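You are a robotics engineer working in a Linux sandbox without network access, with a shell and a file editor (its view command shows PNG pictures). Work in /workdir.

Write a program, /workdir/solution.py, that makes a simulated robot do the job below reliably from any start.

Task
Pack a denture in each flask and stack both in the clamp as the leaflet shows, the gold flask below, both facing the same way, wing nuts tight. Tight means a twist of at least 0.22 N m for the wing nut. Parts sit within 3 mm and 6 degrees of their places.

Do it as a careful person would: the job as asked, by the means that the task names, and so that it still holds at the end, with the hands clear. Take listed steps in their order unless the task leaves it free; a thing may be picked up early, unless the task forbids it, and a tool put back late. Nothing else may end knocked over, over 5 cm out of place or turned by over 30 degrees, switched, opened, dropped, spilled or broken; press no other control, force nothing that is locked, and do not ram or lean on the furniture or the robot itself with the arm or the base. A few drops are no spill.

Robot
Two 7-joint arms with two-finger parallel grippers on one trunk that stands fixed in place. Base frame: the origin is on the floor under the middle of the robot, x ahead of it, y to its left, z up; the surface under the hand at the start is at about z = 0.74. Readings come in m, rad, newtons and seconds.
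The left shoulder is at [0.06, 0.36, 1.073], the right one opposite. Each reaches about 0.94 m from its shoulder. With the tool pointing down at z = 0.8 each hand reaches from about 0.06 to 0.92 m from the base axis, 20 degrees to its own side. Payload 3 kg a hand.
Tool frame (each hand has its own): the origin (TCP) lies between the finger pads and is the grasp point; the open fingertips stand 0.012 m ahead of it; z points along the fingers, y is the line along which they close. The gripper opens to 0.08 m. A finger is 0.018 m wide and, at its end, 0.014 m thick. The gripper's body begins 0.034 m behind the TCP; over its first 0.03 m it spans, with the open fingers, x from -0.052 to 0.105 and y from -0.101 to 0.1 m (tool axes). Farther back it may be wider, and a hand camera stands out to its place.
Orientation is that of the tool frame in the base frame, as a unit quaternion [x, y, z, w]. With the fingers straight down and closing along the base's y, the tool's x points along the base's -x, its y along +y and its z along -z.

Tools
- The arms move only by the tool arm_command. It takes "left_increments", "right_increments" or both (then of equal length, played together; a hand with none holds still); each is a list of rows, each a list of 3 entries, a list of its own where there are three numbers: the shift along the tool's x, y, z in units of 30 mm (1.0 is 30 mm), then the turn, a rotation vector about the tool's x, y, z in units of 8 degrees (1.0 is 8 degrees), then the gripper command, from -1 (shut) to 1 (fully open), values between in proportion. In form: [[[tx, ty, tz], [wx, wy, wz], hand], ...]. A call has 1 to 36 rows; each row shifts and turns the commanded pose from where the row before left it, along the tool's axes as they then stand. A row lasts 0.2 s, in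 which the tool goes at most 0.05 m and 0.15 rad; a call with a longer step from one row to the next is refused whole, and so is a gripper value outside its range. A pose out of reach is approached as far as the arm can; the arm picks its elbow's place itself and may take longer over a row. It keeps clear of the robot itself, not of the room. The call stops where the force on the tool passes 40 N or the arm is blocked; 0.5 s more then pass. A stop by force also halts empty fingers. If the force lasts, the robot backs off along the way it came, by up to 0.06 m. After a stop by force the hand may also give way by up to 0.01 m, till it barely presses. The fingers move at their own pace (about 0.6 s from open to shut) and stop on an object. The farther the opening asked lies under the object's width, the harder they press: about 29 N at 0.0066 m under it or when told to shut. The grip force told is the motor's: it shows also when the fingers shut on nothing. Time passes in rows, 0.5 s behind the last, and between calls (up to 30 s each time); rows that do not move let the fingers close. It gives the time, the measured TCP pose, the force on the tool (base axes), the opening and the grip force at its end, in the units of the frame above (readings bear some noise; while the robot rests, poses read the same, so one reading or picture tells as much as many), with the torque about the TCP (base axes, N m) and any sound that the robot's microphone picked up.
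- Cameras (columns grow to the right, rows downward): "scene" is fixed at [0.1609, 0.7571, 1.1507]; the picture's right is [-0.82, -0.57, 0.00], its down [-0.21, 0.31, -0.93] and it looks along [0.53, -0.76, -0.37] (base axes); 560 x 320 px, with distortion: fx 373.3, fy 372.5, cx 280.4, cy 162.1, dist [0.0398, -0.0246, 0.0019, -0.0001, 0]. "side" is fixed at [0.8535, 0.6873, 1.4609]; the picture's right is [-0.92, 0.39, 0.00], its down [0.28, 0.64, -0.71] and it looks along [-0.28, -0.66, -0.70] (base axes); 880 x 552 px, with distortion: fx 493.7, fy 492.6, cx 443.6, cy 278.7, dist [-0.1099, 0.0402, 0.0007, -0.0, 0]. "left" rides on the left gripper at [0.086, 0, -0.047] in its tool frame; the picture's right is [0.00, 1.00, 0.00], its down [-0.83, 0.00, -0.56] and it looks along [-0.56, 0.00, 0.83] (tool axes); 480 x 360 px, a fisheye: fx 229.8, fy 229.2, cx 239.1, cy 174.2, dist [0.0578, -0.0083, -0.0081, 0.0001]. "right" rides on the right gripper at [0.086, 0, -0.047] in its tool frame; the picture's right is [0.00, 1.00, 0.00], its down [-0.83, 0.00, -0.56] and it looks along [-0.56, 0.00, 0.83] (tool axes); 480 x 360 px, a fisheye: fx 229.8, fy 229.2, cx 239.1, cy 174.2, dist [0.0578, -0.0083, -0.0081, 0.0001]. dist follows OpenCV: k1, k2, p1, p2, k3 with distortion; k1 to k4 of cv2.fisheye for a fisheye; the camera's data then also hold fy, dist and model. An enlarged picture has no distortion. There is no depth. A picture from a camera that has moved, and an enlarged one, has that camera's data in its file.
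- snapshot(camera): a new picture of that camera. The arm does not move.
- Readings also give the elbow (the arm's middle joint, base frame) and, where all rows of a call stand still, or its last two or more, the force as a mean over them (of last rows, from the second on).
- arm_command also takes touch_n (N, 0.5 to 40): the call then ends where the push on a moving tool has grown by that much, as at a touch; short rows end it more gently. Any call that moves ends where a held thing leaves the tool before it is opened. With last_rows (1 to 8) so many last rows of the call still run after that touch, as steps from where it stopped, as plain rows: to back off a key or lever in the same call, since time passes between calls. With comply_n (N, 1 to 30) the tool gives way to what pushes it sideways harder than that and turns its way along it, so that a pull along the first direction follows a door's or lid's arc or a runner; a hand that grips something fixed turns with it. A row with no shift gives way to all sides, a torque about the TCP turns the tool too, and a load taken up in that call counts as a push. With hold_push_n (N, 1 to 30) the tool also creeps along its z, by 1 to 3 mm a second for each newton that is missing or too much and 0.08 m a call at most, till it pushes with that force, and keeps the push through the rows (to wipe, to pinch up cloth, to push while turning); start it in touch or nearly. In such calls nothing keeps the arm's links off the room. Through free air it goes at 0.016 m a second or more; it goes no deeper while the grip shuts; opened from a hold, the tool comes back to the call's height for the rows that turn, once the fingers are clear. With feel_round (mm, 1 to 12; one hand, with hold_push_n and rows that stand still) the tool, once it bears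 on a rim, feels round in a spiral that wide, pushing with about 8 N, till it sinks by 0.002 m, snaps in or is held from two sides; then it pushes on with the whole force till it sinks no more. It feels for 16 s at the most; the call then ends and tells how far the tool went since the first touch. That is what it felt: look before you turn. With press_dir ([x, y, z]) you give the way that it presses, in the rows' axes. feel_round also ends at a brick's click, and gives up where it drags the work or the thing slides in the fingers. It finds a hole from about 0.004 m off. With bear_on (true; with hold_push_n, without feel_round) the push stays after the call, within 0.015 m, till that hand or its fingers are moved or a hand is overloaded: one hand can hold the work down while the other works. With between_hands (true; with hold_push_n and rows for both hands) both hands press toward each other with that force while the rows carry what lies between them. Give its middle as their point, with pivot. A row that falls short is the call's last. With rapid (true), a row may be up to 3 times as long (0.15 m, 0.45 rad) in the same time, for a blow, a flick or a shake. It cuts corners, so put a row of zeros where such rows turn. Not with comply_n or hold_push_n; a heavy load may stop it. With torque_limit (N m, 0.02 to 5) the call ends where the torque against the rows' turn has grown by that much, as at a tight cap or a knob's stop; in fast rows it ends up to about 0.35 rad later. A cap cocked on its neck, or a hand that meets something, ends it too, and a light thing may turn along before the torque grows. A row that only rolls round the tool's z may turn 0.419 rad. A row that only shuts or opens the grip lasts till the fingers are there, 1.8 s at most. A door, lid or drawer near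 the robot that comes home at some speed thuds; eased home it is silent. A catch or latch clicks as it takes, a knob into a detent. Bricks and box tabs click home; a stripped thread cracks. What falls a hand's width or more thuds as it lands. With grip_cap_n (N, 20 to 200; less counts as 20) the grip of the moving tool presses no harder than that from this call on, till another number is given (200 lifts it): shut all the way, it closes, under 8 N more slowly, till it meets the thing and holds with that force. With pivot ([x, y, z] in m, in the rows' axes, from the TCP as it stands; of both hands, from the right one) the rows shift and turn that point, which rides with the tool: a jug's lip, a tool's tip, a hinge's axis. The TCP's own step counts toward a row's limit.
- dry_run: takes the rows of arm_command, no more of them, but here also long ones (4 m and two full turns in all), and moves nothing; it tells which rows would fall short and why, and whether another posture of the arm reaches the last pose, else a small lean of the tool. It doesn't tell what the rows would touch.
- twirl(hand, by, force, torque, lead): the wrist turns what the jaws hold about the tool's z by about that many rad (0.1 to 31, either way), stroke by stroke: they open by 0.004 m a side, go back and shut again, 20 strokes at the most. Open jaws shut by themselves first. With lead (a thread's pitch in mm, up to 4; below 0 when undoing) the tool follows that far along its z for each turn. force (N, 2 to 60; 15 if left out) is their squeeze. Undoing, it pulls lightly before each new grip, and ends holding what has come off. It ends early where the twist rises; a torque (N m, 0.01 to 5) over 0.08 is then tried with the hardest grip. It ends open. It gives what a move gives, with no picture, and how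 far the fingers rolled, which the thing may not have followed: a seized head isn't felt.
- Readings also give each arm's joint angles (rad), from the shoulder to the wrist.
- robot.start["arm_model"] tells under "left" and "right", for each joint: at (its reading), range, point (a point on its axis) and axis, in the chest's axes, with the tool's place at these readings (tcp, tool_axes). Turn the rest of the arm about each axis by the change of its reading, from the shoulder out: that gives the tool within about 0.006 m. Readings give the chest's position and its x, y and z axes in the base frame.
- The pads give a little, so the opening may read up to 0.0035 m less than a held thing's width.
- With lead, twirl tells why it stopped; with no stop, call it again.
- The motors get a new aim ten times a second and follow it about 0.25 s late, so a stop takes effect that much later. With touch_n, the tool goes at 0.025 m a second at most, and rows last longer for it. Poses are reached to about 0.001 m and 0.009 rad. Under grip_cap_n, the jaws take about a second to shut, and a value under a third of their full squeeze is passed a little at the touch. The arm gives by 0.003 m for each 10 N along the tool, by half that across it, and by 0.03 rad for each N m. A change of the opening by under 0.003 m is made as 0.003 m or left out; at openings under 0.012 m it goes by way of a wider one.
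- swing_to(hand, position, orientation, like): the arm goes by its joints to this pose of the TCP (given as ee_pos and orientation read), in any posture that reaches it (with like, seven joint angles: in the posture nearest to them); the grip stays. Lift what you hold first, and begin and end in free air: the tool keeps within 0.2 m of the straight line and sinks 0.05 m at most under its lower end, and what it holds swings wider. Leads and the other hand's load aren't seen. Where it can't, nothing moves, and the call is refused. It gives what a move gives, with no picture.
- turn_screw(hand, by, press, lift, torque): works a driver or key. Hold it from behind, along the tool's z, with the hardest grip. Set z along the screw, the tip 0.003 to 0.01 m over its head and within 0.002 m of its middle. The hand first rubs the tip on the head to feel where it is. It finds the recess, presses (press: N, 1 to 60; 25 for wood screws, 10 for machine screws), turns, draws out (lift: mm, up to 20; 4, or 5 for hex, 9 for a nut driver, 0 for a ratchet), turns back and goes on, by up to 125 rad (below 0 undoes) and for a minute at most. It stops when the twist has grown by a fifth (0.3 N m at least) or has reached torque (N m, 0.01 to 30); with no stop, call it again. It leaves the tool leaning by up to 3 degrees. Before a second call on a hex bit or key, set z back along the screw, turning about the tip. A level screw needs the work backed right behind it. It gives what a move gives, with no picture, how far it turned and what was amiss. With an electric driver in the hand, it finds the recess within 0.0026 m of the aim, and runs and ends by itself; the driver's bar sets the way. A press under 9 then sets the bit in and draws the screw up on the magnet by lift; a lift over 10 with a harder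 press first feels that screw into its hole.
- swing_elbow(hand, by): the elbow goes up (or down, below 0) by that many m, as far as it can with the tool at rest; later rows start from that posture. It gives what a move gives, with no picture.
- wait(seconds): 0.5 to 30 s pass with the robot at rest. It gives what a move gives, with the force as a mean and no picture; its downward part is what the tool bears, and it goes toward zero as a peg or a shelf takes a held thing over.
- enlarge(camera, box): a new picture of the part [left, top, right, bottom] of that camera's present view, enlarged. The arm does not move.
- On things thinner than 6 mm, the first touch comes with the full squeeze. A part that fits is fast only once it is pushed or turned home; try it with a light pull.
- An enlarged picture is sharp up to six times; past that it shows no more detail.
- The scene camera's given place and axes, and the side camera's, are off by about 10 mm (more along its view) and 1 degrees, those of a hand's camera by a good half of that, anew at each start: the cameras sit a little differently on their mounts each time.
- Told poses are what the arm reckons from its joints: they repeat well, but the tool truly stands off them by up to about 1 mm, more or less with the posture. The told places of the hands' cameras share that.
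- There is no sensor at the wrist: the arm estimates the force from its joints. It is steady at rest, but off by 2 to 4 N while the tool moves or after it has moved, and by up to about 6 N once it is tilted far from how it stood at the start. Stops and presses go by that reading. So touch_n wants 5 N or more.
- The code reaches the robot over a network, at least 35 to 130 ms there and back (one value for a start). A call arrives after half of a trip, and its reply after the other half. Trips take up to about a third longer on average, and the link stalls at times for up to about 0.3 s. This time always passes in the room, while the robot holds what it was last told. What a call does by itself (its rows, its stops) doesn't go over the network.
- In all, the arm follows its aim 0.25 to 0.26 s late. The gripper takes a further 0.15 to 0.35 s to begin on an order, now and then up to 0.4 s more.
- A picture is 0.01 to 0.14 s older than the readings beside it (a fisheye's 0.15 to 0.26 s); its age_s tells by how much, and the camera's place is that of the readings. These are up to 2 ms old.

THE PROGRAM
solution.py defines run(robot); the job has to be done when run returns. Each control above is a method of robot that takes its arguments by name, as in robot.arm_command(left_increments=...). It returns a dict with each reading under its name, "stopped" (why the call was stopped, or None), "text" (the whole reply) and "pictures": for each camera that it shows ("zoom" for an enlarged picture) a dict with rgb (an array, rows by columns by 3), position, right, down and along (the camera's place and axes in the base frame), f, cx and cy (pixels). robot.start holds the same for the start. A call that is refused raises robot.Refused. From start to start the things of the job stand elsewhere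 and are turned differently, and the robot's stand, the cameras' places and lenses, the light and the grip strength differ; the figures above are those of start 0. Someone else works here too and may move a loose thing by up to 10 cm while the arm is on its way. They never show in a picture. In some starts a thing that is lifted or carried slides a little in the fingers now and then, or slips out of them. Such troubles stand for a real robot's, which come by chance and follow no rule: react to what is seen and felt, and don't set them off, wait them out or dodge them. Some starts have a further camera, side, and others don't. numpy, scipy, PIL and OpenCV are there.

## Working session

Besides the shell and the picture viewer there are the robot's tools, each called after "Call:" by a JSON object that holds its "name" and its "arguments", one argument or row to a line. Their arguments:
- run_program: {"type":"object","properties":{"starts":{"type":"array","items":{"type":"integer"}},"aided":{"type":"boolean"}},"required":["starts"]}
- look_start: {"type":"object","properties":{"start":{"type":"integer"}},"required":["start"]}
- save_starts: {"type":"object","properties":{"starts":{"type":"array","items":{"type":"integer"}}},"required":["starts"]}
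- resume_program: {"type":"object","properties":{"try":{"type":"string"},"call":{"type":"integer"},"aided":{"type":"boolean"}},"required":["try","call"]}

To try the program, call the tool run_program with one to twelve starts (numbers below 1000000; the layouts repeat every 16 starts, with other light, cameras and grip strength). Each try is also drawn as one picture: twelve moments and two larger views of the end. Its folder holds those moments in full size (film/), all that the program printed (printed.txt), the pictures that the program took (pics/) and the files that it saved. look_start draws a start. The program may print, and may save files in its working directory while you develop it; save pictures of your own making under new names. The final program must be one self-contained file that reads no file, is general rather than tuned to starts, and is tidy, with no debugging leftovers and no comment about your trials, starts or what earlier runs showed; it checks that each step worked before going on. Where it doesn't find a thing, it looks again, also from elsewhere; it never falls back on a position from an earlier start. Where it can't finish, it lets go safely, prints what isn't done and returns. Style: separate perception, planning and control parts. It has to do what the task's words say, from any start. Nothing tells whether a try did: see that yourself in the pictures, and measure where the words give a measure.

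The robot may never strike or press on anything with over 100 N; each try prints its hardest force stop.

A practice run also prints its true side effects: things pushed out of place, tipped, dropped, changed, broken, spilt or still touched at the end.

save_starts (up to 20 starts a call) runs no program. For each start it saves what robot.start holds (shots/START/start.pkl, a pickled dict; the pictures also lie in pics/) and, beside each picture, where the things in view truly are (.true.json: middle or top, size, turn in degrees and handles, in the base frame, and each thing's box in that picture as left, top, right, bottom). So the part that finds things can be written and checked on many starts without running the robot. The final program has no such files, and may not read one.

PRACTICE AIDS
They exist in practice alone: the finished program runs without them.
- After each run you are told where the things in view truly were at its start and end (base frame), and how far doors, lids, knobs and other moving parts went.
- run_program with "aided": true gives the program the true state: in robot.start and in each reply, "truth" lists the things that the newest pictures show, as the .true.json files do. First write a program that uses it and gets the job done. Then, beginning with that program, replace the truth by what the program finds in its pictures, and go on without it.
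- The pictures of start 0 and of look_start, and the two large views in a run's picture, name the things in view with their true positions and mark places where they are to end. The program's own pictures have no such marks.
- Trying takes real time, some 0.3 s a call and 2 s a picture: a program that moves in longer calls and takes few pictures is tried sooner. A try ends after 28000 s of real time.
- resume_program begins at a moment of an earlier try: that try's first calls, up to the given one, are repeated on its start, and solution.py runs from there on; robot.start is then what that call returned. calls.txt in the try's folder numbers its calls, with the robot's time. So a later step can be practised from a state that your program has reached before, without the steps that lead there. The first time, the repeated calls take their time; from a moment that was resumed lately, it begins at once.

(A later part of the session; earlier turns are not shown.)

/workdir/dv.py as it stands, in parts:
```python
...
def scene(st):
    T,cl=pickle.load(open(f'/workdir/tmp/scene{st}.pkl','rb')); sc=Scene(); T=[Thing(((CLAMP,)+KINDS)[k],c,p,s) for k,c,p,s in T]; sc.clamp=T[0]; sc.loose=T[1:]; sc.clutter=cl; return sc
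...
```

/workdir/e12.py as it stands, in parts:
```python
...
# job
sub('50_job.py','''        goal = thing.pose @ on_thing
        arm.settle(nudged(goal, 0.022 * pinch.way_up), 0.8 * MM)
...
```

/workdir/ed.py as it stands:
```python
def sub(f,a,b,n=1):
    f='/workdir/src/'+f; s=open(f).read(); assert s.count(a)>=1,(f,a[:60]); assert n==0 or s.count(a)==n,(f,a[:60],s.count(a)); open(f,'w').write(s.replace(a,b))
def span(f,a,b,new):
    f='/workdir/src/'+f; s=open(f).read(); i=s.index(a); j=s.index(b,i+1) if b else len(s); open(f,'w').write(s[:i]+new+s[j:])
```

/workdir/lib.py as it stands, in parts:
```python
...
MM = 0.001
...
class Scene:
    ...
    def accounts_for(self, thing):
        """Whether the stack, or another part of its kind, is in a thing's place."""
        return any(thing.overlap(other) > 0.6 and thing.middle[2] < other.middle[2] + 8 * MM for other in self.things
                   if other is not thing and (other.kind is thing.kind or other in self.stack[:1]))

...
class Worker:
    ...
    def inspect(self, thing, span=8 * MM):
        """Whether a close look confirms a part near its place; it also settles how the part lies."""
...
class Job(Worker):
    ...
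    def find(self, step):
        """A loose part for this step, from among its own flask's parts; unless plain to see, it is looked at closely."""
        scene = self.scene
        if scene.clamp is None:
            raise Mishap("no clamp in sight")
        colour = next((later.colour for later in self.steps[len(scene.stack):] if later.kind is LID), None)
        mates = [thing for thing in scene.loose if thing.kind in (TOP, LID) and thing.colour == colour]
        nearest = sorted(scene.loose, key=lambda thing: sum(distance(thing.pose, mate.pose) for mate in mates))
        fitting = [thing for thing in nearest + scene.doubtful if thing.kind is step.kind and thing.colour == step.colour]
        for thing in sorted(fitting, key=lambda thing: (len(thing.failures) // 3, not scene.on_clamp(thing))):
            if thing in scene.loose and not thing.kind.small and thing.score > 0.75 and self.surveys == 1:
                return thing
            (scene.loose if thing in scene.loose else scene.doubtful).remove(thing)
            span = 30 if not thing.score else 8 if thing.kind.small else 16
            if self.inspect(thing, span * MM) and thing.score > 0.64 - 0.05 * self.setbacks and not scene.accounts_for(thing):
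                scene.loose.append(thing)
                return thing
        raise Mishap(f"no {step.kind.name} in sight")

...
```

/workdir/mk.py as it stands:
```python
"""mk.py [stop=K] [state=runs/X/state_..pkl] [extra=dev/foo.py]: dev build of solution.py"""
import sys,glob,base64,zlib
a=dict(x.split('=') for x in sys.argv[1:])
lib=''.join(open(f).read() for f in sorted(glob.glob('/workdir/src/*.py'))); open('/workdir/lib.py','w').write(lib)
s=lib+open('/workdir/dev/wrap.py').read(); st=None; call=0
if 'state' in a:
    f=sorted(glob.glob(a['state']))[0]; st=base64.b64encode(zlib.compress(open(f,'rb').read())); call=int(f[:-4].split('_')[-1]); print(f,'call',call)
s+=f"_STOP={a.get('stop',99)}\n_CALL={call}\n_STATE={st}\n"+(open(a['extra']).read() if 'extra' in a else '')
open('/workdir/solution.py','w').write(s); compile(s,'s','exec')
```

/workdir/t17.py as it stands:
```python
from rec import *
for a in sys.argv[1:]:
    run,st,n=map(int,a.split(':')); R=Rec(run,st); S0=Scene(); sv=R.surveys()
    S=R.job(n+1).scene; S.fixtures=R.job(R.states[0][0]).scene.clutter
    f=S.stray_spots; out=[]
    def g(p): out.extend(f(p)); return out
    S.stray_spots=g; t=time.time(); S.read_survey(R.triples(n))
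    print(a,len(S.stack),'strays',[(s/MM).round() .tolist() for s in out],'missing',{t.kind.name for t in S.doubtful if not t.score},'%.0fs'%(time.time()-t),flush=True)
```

```bash
cd /workdir && export OMP_NUM_THREADS=1; cat t4.py t5.py; (timeout 570 python t4.py 0 1 2 3 4 5 6 7 > tmp/a.txt & timeout 570 python t4.py 8 9 10 11 12 13 14 15 > tmp/b.txt; wait); cut -c1-330 tmp/a.txt tmp/b.txt
```

```text
from dv import *
import sys
for st in map(int,sys.argv[1:]):
    S=survey(st); sc=Scene(); t=time.time(); sc.read_survey([S[i:i+3] for i in range(0,36,3)]); T=truth(st); out=[];err=[]
    for c in sc.things+sc.doubtful:
        m=[x for x in T if c.kind.name.split()[-1] in x['name'] and np.hypot(*(c.middle-x['centre'])[:2])<.01 and ('gold' not in x['name'] or c.colour=='gold')]
        if c.kind.small: out.append(f"{'?'*(c in sc.doubtful)}{c.kind.name[:2]}{c.score:.2f}({c.middle[0]:.2f},{c.middle[1]:.2f},{(c.pose[2,3]-.74)*1000:.0f})t{tilt_of(c.pose)/DEG:.0f}")
        elif m: err.append((c.score,np.hypot(*(c.middle-m[0]['centre'])[:2])*1000,abs(wrap(yaw_of(c.pose)-m[0]['yaw']*DEG,c.kind.period or 1e-9))/DEG))
    err=np.array(err); print(st,f'{time.time()-t:.0f}s n={len(err)} min={err[:,0].min():.2f} err',err[:,1:].max(0).round(1),*out,flush=True)
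    pack=lambda L:[(((CLAMP,)+KINDS).index(t.kind),t.colour,t.pose,t.score) for t in L]
    pickle.dump((pack(sc.things),sc.clutter),open(f'tmp/scene{st}.pkl','wb'))
from dv import *
import sys,os
for st in map(int,sys.argv[1:]):
    J=Job.__new__(Job); sc=J.scene=scene(st); sc.read_clutter(sc.clutter); out=[]; t=time.time(); J.steps=leaflet_steps(); hauled=np.zeros(3)
    J.inspect=lambda *a:True
    d=lambda tr:f"{tr.side[0]}{tr.cost:.0f}/{np.arccos(-tr.tool[2,2].clip(-1))/DEG:.0f}" if tr else 'NONE'
    def aside(x):
        global hauled
        p=plan_detour(x,sc.obstacles(x)); s=d(p)
        for how in 'hss':
            if hemmed_in(x,p):
                if how=='h':
                    b=next((o for o in sc.loose if o.kind is BOARD and distance(o.pose,x.pose)<.11),None)
                    if not b: continue
                    R=sc.riders(b,.5); pl=plan_haul(x,b,sc,[m for m in np.c_[circle(.042)[::3],np.zeros(8)]-hauled if np.linalg.norm(m)>.02],p.cost-5 if p else np.inf)
                    if not pl: s+=' nohaul'; continue
                    L=[r for r in sc.riders(b) if r not in R]
                    for r in R+[b]: r.pose=nudged(r.pose,pl[1])
                    for r in L:
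                        if not r.overlap(b) and tilt_of(r.pose)<1.3: r.pose=levelled(r.pose,TABLE_Z)
                    for r in sc.riders(b):
                        if r not in R+L: r.pose=nudged(r.pose,pl[1]); s+=' pushes'
                    hauled=hauled+pl[1]; s+=' HAUL%s%s'%((pl[1][:2]*1000).round(),d(pl[0]))
                else:
                    pl=not p and plan_sweep(x,sc.obstacles(x))
                    if not pl: s+=' nosweep'; break
                    m=(pl[2]-pl[1])[:3,3]*.9; x.pose=nudged(x.pose,m); s+=' SWEEP%s'%(m[:2]*1000).round()
                p=plan_detour(x,sc.obstacles(x)); s+='='+d(p)
        if p: q=resting_places(p.side,x,p.grip,p.held,sc.obstacles(x)).best(p.side,p.grip,p.held)[1]; s+='t%.0f'%(tilt_of(q)/DEG); x.pose=levelled(q,TABLE_Z)
        return s
    for step in J.steps:
        th=J.find(step); seat=J.seat_of(step); s=th.kind.name.split()[-1][:3]+'(%.0f,%.0f):'%tuple(th.middle[:2]*1000)
        if step.kind in (DISC,MOULD,DENTURE) and len(sc.stack)<6 and th.middle[1]<.1: s+='WRONG'
        for r in sc.riders(th): s+='R'+aside(r)+' '
        if th.kind is BAR:
            p=plan_detour(th,sc.obstacles(th))
            if hemmed_in(th,p):
                mv=np.outer((-0.16, -0.11, -0.07, 0.07, 0.11, 0.16), th.pose[:3, 0] * (1, 1, 0)); t1=time.time(); pl=plan_haul(th,th,sc,mv[np.linalg.norm(mv,axis=1)>.02],p.cost-5 if p else np.inf); s+=d(p)+' (%.0fs)'%(time.time()-t1)
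                if pl: th.pose=nudged(th.pose,pl[1]); s+=' DRAW%s%s>'%((pl[1][:2]*1000).round(),d(pl[0]))
                else: s+=' NODRAW '
        for k in range(2):
            ob=sc.obstacles(th); P=Places(J.targets(th,seat),ob); tr=tilt_of(th.pose)<8*DEG and plan_pinch(th,ob,P.cost,th.kind is NUT)
            de=tr and tr.cost>12 and not k and plan_detour(th,ob)
            if k or tr and not (de and (de.cost+8<tr.cost or hemmed_in(th,de))): break
            s+=('!'+d(tr) if tr else '')+'D'+aside(th)+'>'
        if not tr or tr.cost>10 or s[-1]!=':': out.append(s+d(tr))
        th.pose=nearest_twin(CLAMP,seat,P.best(tr.side,tr.grip,tr.held)[1]) if tr else seat; sc.loose.remove(th); sc.stack.append(th)
    print(st,f'{time.time()-t:.0f}s',*out,flush=True)
0 36s n=14 min=0.00 err [1.2 0.5] sp0.89(0.78,0.14,8)t0 sp0.87(0.81,0.09,11)t0 wi0.72(0.83,-0.21,0)t0 wi0.70(0.78,-0.04,0)t0 wa0.84(0.74,0.05,0)t0 wa0.80(0.87,0.34,0)t0 ?sp0.38(0.97,0.26,13)t100 ?sp0.37(0.97,0.26,9)t83 ?sp0.36(0.96,0.26,9)t90 ?wi0.40(0.67,0.49,25)t178 ?wi0.37(0.66,0.44,22)t170 ?wa0.45(0.82,0.05,18)t68 ?wa0.43(0.
1 36s n=14 min=0.00 err [1.6 0.5] sp0.84(0.52,-0.12,0)t0 sp0.81(0.67,-0.25,0)t0 wi0.75(0.57,-0.12,0)t0 wi0.74(0.67,-0.12,0)t0 wa0.88(0.52,-0.19,0)t0 wa0.73(0.74,-0.03,9)t52 ?wi0.40(0.66,0.39,23)t170 ?wi0.39(0.67,0.44,23)t173 ?wa0.49(0.91,-0.10,9)t52 ?wa0.43(0.81,-0.06,13)t95 ?wa0.40(0.78,-0.04,21)t71 ?wa0.37(0.91,0.14,9)t48 ?wa0
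2 37s n=14 min=0.00 err [1.1 0.6] sp0.89(0.78,0.34,0)t0 sp0.85(0.91,-0.19,0)t0 wi0.59(0.64,0.06,0)t0 wi0.55(0.75,0.10,9)t0 wa0.92(0.63,0.12,0)t0 wa0.88(0.75,0.28,4)t18 ?sp0.40(0.95,0.24,15)t81 ?wi0.42(0.67,0.45,20)t171 ?wi0.40(0.67,0.49,21)t175 ?wa0.45(0.82,0.04,11)t68 ?wa0.45(0.82,-0.01,11)t69 ?wa0.44(0.43,0.04,12)t93 ?wa0.42(0
3 36s n=14 min=0.00 err [1.4 0.5] sp0.87(0.79,-0.07,0)t0 sp0.84(0.62,-0.02,0)t0 wi0.74(0.74,-0.05,0)t0 wi0.70(0.65,0.12,0)t0 wa0.89(0.66,0.32,0)t0 wa0.82(0.86,-0.21,0)t0 ?wi0.40(0.67,0.44,20)t169 ?wi0.36(0.67,0.49,20)t174 ?wa0.45(0.92,-0.06,13)t50 ?wa0.45(0.82,0.00,11)t68 ?wa0.42(0.82,0.12,11)t69 ?wa0.40(0.82,0.09,11)t69 ?wa0.39
4 36s n=14 min=0.00 err [1.2 0.8] sp0.92(0.78,0.42,0)t0 sp0.83(0.45,-0.06,0)t0 wi0.71(0.47,-0.01,0)t0 wi0.68(0.77,-0.06,0)t0 wa0.80(0.85,-0.21,0)t0 wa0.73(0.79,-0.17,3)t17 ?sp0.35(0.95,0.25,19)t84 ?wi0.39(0.66,0.45,20)t171 ?wi0.37(0.67,0.49,20)t174 ?wa0.60(0.93,-0.08,9)t53 ?wa0.47(0.92,0.21,11)t66 ?wa0.43(0.91,0.17,17)t50
5 41s n=14 min=0.00 err [1.3 0.5] sp0.93(0.75,0.13,0)t0 sp0.87(0.57,-0.21,0)t0 wi0.71(0.69,0.05,0)t0 wi0.67(0.62,-0.22,0)t0 wa0.88(0.66,-0.17,0)t0 wa0.71(0.83,-0.30,4)t19 ?sp0.71(0.66,0.47,0)t0 ?sp0.42(0.71,0.51,12)t0 ?wi0.42(0.72,0.34,9)t98 ?wi0.41(0.72,0.34,9)t101 ?wi0.40(0.66,0.39,22)t171 ?wi0.37(0.72,0.34,10)t106 ?wa0.52(0.6
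6 38s n=14 min=0.00 err [1.  0.5] sp0.90(0.81,0.32,0)t0 sp0.87(0.77,0.23,0)t0 wi0.76(0.81,0.37,0)t0 wi0.69(0.79,-0.26,0)t0 wa0.85(0.80,0.10,9)t0 wa0.64(0.80,-0.02,7)t37 ?sp0.39(0.95,0.23,17)t82 ?wi0.40(0.67,0.49,20)t174 ?wi0.37(0.66,0.44,22)t169 ?wa0.42(0.82,0.12,11)t68 ?wa0.41(0.92,-0.07,9)t48 ?wa0.40(0.98,0.01,11)t67 ?wa0.40(0
7 37s n=14 min=0.00 err [1.4 0.5] sp0.89(0.79,0.16,0)t0 sp0.86(0.73,-0.24,0)t0 wi0.65(0.80,0.21,0)t0 wi0.59(0.77,-0.02,11)t0 wa0.84(0.48,0.06,0)t0 wa0.66(0.80,0.10,7)t40 ?wi0.43(0.67,0.44,20)t170 ?wi0.37(0.66,0.40,21)t173 ?wi0.36(0.87,-0.01,0)t0 ?wa0.47(0.98,-0.03,11)t66 ?wa0.60(0.71,0.48,22)t39 ?wa0.39(0.81,0.04,20)t69 ?wa0.38(
8 34s n=14 min=0.00 err [1.4 0.5] sp0.86(0.82,-0.10,8)t0 sp0.85(0.74,-0.28,0)t0 wi0.66(0.78,0.09,0)t0 wi0.62(0.83,0.26,3)t21 wa0.93(0.57,-0.12,0)t0 wa0.86(0.65,-0.27,0)t0 ?sp0.63(0.72,0.47,0)t0 ?sp0.49(0.77,0.52,2)t16 ?wi0.37(0.72,0.39,20)t174 ?wi0.36(0.92,-0.05,7)t25 ?wa0.51(0.78,0.40,12)t77 ?wa0.49(0.87,0.02,16)t61 ?wa0.41(0.8
9 35s n=14 min=0.00 err [1.4 0.4] sp0.92(0.77,0.35,0)t0 sp0.82(0.77,-0.00,11)t0 wi0.73(0.44,0.12,0)t0 wi0.62(0.79,-0.11,0)t0 wa0.89(0.78,0.13,9)t0 wa0.84(0.76,0.07,9)t0 ?sp0.43(0.76,0.02,10)t92 ?sp0.35(0.98,0.25,9)t77 ?wi0.41(0.67,0.49,20)t173 ?wi0.39(0.67,0.44,20)t168 ?wa0.51(0.92,0.19,9)t55 ?wa0.41(0.92,0.16,9)t50 ?wa0.39(0.70
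10 35s n=14 min=0.00 err [1.5 0.5] sp0.93(0.74,0.36,0)t0 sp0.84(0.68,-0.04,0)t0 wi0.74(0.69,0.13,0)t0 wi0.67(0.69,0.04,0)t0 wa0.84(0.80,0.29,0)t0 wa0.77(0.86,-0.27,0)t0 ?wi0.40(0.72,0.45,21)t173 ?wi0.39(0.72,0.49,21)t175 ?wi0.40(0.91,0.05,28)t169 ?wa0.56(0.87,0.00,24)t64 ?wa0.51(0.87,0.13,24)t64 ?wa0.49(0.87,0.03,24)t65 ?wa0.43(
11 36s n=14 min=0.00 err [2.2 0.4] sp0.89(0.56,0.14,0)t0 sp0.85(0.81,-0.06,0)t0 wi0.75(0.80,-0.12,0)t0 wi0.69(0.81,0.10,7)t0 wa0.85(0.78,0.22,0)t0 wa0.80(0.75,-0.04,0)t0 ?wi0.39(0.66,0.44,20)t172 ?wi0.36(0.66,0.49,20)t174 ?wi0.41(0.87,0.03,21)t108 ?wa0.58(0.88,0.14,8)t47 ?wa0.52(0.92,0.18,13)t56 ?wa0.39(0.72,0.50,12)t88
12 36s n=14 min=0.00 err [1.9 1. ] sp0.90(0.81,0.40,0)t0 sp0.84(0.73,-0.04,0)t0 wi0.70(0.70,-0.19,0)t0 wi0.64(0.50,0.02,0)t0 wa0.88(0.48,0.06,0)t0 wa0.86(0.80,-0.28,0)t0 ?sp0.37(0.96,0.26,11)t94 ?sp0.37(0.97,0.26,11)t95 ?wi0.39(0.66,0.49,20)t175 ?wi0.38(0.66,0.44,20)t171 ?wi0.36(0.86,0.05,0)t0 ?wi0.36(0.86,0.05,12)t30 ?wa0.48(0.
13 36s n=14 min=0.00 err [1.7 1.1] sp0.85(0.85,0.02,12)t0 sp0.84(0.85,0.08,12)t0 wi0.73(0.79,-0.08,10)t102 wi0.67(0.49,-0.00,0)t0 wa0.71(0.90,0.34,0)t0 wa0.66(0.79,0.08,5)t0 ?sp0.41(0.85,0.02,12)t98 ?sp0.36(0.86,0.01,14)t85 ?wi0.38(0.91,0.00,4)t26 ?wi0.37(0.91,0.00,4)t26 ?wi0.37(0.72,0.44,21)t170 ?wa0.45(0.87,-0.04,23)t64 ?wa0.4
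14 38s n=14 min=0.00 err [0.9 0.7] sp0.91(0.76,0.20,0)t0 sp0.91(0.81,-0.14,0)t0 wi0.77(0.77,0.33,0)t0 wi0.76(0.69,0.37,0)t0 wa0.88(0.78,0.09,8)t0 wa0.87(0.80,0.04,10)t0 ?wi0.40(0.67,0.44,21)t170 ?wa0.61(0.91,0.20,10)t56 ?wa0.56(0.92,-0.08,9)t55 ?wa0.38(0.77,0.11,12)t92 ?wa0.37(0.79,0.13,11)t73 ?wa0.36(0.48,0.08,12)t91 ?wa0.40(0.
15 34s n=14 min=0.00 err [1.1 0.8] sp0.92(0.78,-0.14,0)t0 sp0.86(0.86,-0.05,9)t0 wi0.68(0.55,-0.06,0)t0 wi0.62(0.85,0.13,0)t0 wa0.84(0.86,-0.01,10)t0 wa0.75(0.88,0.28,0)t0 ?wi0.38(0.71,0.44,20)t173 ?wi0.36(0.91,-0.01,4)t26 ?wi0.36(0.72,0.40,21)t176 ?wa0.41(0.78,0.42,12)t76 ?wa0.36(0.87,0.09,10)t60 ?wa0.56(0.76,0.48,15)t0 ?wa0.35
```

```bash
cd /workdir && export OMP_NUM_THREADS=1; sed -i 's/sc.read_clutter(sc.clutter); out/J.surveys=1; J.setbacks=9; out/' t5.py; (timeout 570 python t5.py 0 1 2 3 4 5 6 7 > tmp/a.txt & timeout 570 python t5.py 8 9 10 11 12 13 14 15 > tmp/b.txt; wait); cut -c1-500 tmp/a.txt tmp/b.txt
```

```text
0 22s den(781,-113):Dr3/0t0>l2/0 bar(689,84):l13/30 (16s) DRAW[  4. 160.]l13/30>l4/0 nut(777,-39):Dr8/7t0>l2/0
1 32s lid(657,293):l11/30 bar(697,15):l17/35 (22s) DRAW[ -0. 160.]l17/35>l5/0 was(744,-26):Dr14/2t2>l2/0 nut(571,-121):Dr3/10t0>r2/0 nut(668,-123):Dr5/22t1>l2/0
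2 18s dis(769,287):Rl4/18t0 l10/5 nut(636,60):Dl4/22t1>l2/0 nut(751,101):Dl3/0t0>l2/0
3 15s dis(793,323):l10/25 den(798,226):Dl8/0t0>l3/0 nut(651,119):Dl6/22t1>r2/0
4 34s dis(773,-189):Rr5/7t0 r2/0 bar(705,50):r19/35 (25s) DRAW[  -5. -160.]r19/35>r4/0 nut(774,-56):Dr11/9t0>l1/0
5 29s dis(809,-301):Rr6/6t0 r2/0 bar(693,-57):r15/30 (23s) DRAW[ -10. -160.]r19/45>r4/0 nut(686,47):Dl6/22t0>r1/0
6 42s bar(701,66):l16/30 (24s) DRAW[ -11. -160.]r18/35>r4/0 was(796,-24):Dr28/25 HAUL[ 0. 42.]l3/0=r8/35t0>l2/0
7 49s bar(701,-21):r14/30 (24s) DRAW[  -7. -110.]r14/30>r9/25 was(804,102):Dl25/42 HAUL[ -0. -42.]r5/0=l10/35t0>l2/0 nut(774,-60):Dr10/40t0>l1/0
8 18s dis(827,234):Rl4/2t1 l9/22 den(826,160):!l31/50Dl5/22t1>l4/0 den(847,-193):Dr6/22t1>r2/0 bar(733,-32):l10/30 (12s) DRAW[ -26. -107.]r12/30>r4/0 nut(782,91):Dl5/22t0>l1/0
9 22s den(724,206):!l22/15Dl3/10t0>l3/0 bar(693,75):r17/30 (12s) DRAW[ -6. 110.]l28/50>!l15/30Dl6/22t1>l4/0
10 6s den(823,227):Dl4/0t0>l3/0 den(823,-109):Dr5/22t1>r3/0 nut(694,131):Dl4/22t1>r2/0 nut(687,36):Dr6/35t0>r2/0
11 39s bar(653,54):l12/25 (20s) DRAW[ 15. 159.]l12/25>l4/0 nut(797,-125):Dr6/22t1>r2/0 nut(814,97):Dl5/10t0>l2/0
12 27s den(743,232):!l15/20Dl3/10t0>l3/0 bar(707,69):l31/50 (17s) DRAW[-3. 70.]l32/50>!l19/45Dl10/35 nosweept0>l4/0 nut(496,15):Dr3/0t0>l1/0
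13 141s den(798,157):Dl16/22t1>l3/0 lid(699,300):l11/5 bar(746,16):r17/35 (18s) NODRAW !r21/45Dr17/35 nohaul nosweept0>r4/0 spr(845,18):!l29/39Dl29/39 pushes HAUL[-30. -30.]r21/45=r10/26t0>r2/0 spr(824,52):l10/17 nut(761,-112):Dr22/47t28>l2/0
14 12s dis(872,378):l12/20 dis(861,-193):r14/30 den(794,-73):!r26/45Dr7/10t0>l2/0
15 76s bar(756,14):r15/30 (19s) DRAW[  -2. -160.]r17/30>r4/0 was(855,-6):DNONE HAUL[-30. -30.]r15/45=r17/45 nosweept0>r2/0 nut(855,131):Dl9/40t0>r2/0
```

```bash
cd /workdir && export OMP_NUM_THREADS=1; (timeout 570 python t12.py 0 small > tmp/a.txt & timeout 570 python t12.py 1 small > tmp/b.txt; wait); cat tmp/a.txt tmp/b.txt
```

```text
5:10:704 N 0.79/0; 5:10:759 N 0.80/0; 5:3:841 N 0.80/0; 5:4:748 N 0.78/0; 5:5:852 N 0.76/0; 7:13:916 N 0.73/98; 7:13:931 N 0.79/97; 7:15:1010 N 0.77/0; 7:2:750 N 0.79/0; 8:32:717 N 0.78/0; 8:33:731 N 0.79/0; 8:33:784 N 0.78/0; 8:43:725 N 0.32/171; 8:43:808 N 0.34/172; 8:44:760 N 0.78/0; 8:45:907 N 0.73/99; 5:7:566 S 0.04/0; 7:6:541 S 0.70/0; 5:0:696 W 0.69/0; 5:0:717 W 0.79/0; 5:10:610 W 0.77/0; 5:11:738 W 0.74/6; 5:2:350 W 0.76/15; 5:3:721 W 0.61/0; 5:3:770 W 0.76/0; 5:4:318 W 0.79/18; 5:4:630 W 0.79/0; 5:5:459 W 0.67/0; 5:5:756 W 0.64/0; 5:6:685 W 0.79/37; 5:7:676 W 0.59/0; 5:7:787 W 0.52/0; 5:7:796 W 0.41/49; 5:9:595 W 0.78/0; 7:13:692 W 0.45/76; 7:13:787 W 0.75/0; 7:13:836 W 0.61/0; 7:2:157 W 0.55/0; 7:2:644 W 0.61/0; 7:6:677 W 0.66/0; 7:7:807 W 0.38/69; 7:7:826 W 0.77/0; 8:33:602 W 0.62/0; 8:33:645 W 0.79/52; 8:33:672 W 0.65/0; 8:35:373 W 0.56/0; 8:35:460 W 0.57/0; 8:35:633 W 0.57/0; 8:35:719 W 0.56/0; 8:37:350 W 0.64/0; 8:37:636 W 0.65/0; 8:37:676 W 0.48/72; 8:37:684 W 0.50/6; 8:40:817 W 0.70/0; 8:41:763 W 0.73/0; 8:42:751 W 0.73/0; 8:43:628 W 0.71/0; 8:44:702 W 0.68/0; 8:45:820 W 0.78/28; 8:47:1214 W 0.72/0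; 5:0:806 N 0.77/0; 5:5:848 N 0.55/0; 5:8:398 N 0.79/0; 7:13:902 N 0.76/99; 7:13:920 N 0.80/98; 7:2:675 N 0.80/0; 7:7:942 N 0.77/0; 8:37:865 N 0.80/0; 8:40:260 N 0.80/0; 8:42:784 N 0.79/0; 8:43:721 N 0.30/174; 8:43:729 N 0.34/29; 8:43:812 N 0.27/169; 8:45:930 N 0.77/0; 7:13:578 S 0.70/0; 8:47:1052 S 0.11/82; 5:0:713 W 0.74/0; 5:0:750 W 0.77/0; 5:10:645 W 0.62/0; 5:11:772 W 0.70/0; 5:2:368 W 0.57/98; 5:3:753 W 0.80/0; 5:3:774 W 0.78/0; 5:4:341 W 0.69/0; 5:4:662 W 0.70/0; 5:5:455 W 0.53/9; 5:5:722 W 0.66/0; 5:6:651 W 0.72/0; 5:6:709 W 0.62/0; 5:7:791 W 0.35/35; 5:7:875 W 0.80/51; 5:7:1031 W 0.52/6; 5:9:628 W 0.74/0; 7:13:688 W 0.24/71; 7:13:770 W 0.66/18; 7:13:813 W 0.57/10; 7:15:839 W 0.78/0; 7:15:881 W 0.59/0; 7:2:135 W 0.73/16; 7:2:610 W 0.66/0; 7:6:654 W 0.76/0; 7:7:774 W 0.65/0; 7:7:850 W 0.69/0; 8:32:630 W 0.75/0; 8:33:636 W 0.78/50; 8:33:649 W 0.79/51; 8:35:365 W 0.55/0; 8:35:451 W 0.55/0; 8:35:624 W 0.50/0; 8:35:711 W 0.58/0; 8:37:630 W 0.03/0; 8:37:668 W 0.46/68; 8:37:680 W 0.44/68; 8:40:783 W 0.64/0; 8:41:732 W 0.74/0; 8:42:717 W 0.68/0; 8:43:597 W 0.66/0; 8:44:671 W 0.65/0; 8:45:722 W 0.21/82; 8:45:842 W 0.65/0; 8:47:1239 W 0.66/0; 
```

```bash
cd /workdir && python - <<'E'
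from ed import *
sub('50_job.py','''            span = 30 if not thing.score else 8 if thing.kind.small else 16
            if self.inspect(thing, span * MM) and thing.score > 0.64 - 0.05 * self.setbacks and not scene.accounts_for(thing):
''','''            glance = thing.score
            found = self.inspect(thing, (30 if not glance else 8 if thing.kind.small else 16) * MM)
            if found and max(glance, thing.score) > 0.62 - 0.03 * self.setbacks and not scene.accounts_for(thing):
''')
E
python mk.py; cp lib.py tmp/lib_031.py
```

```text
(no output)
```

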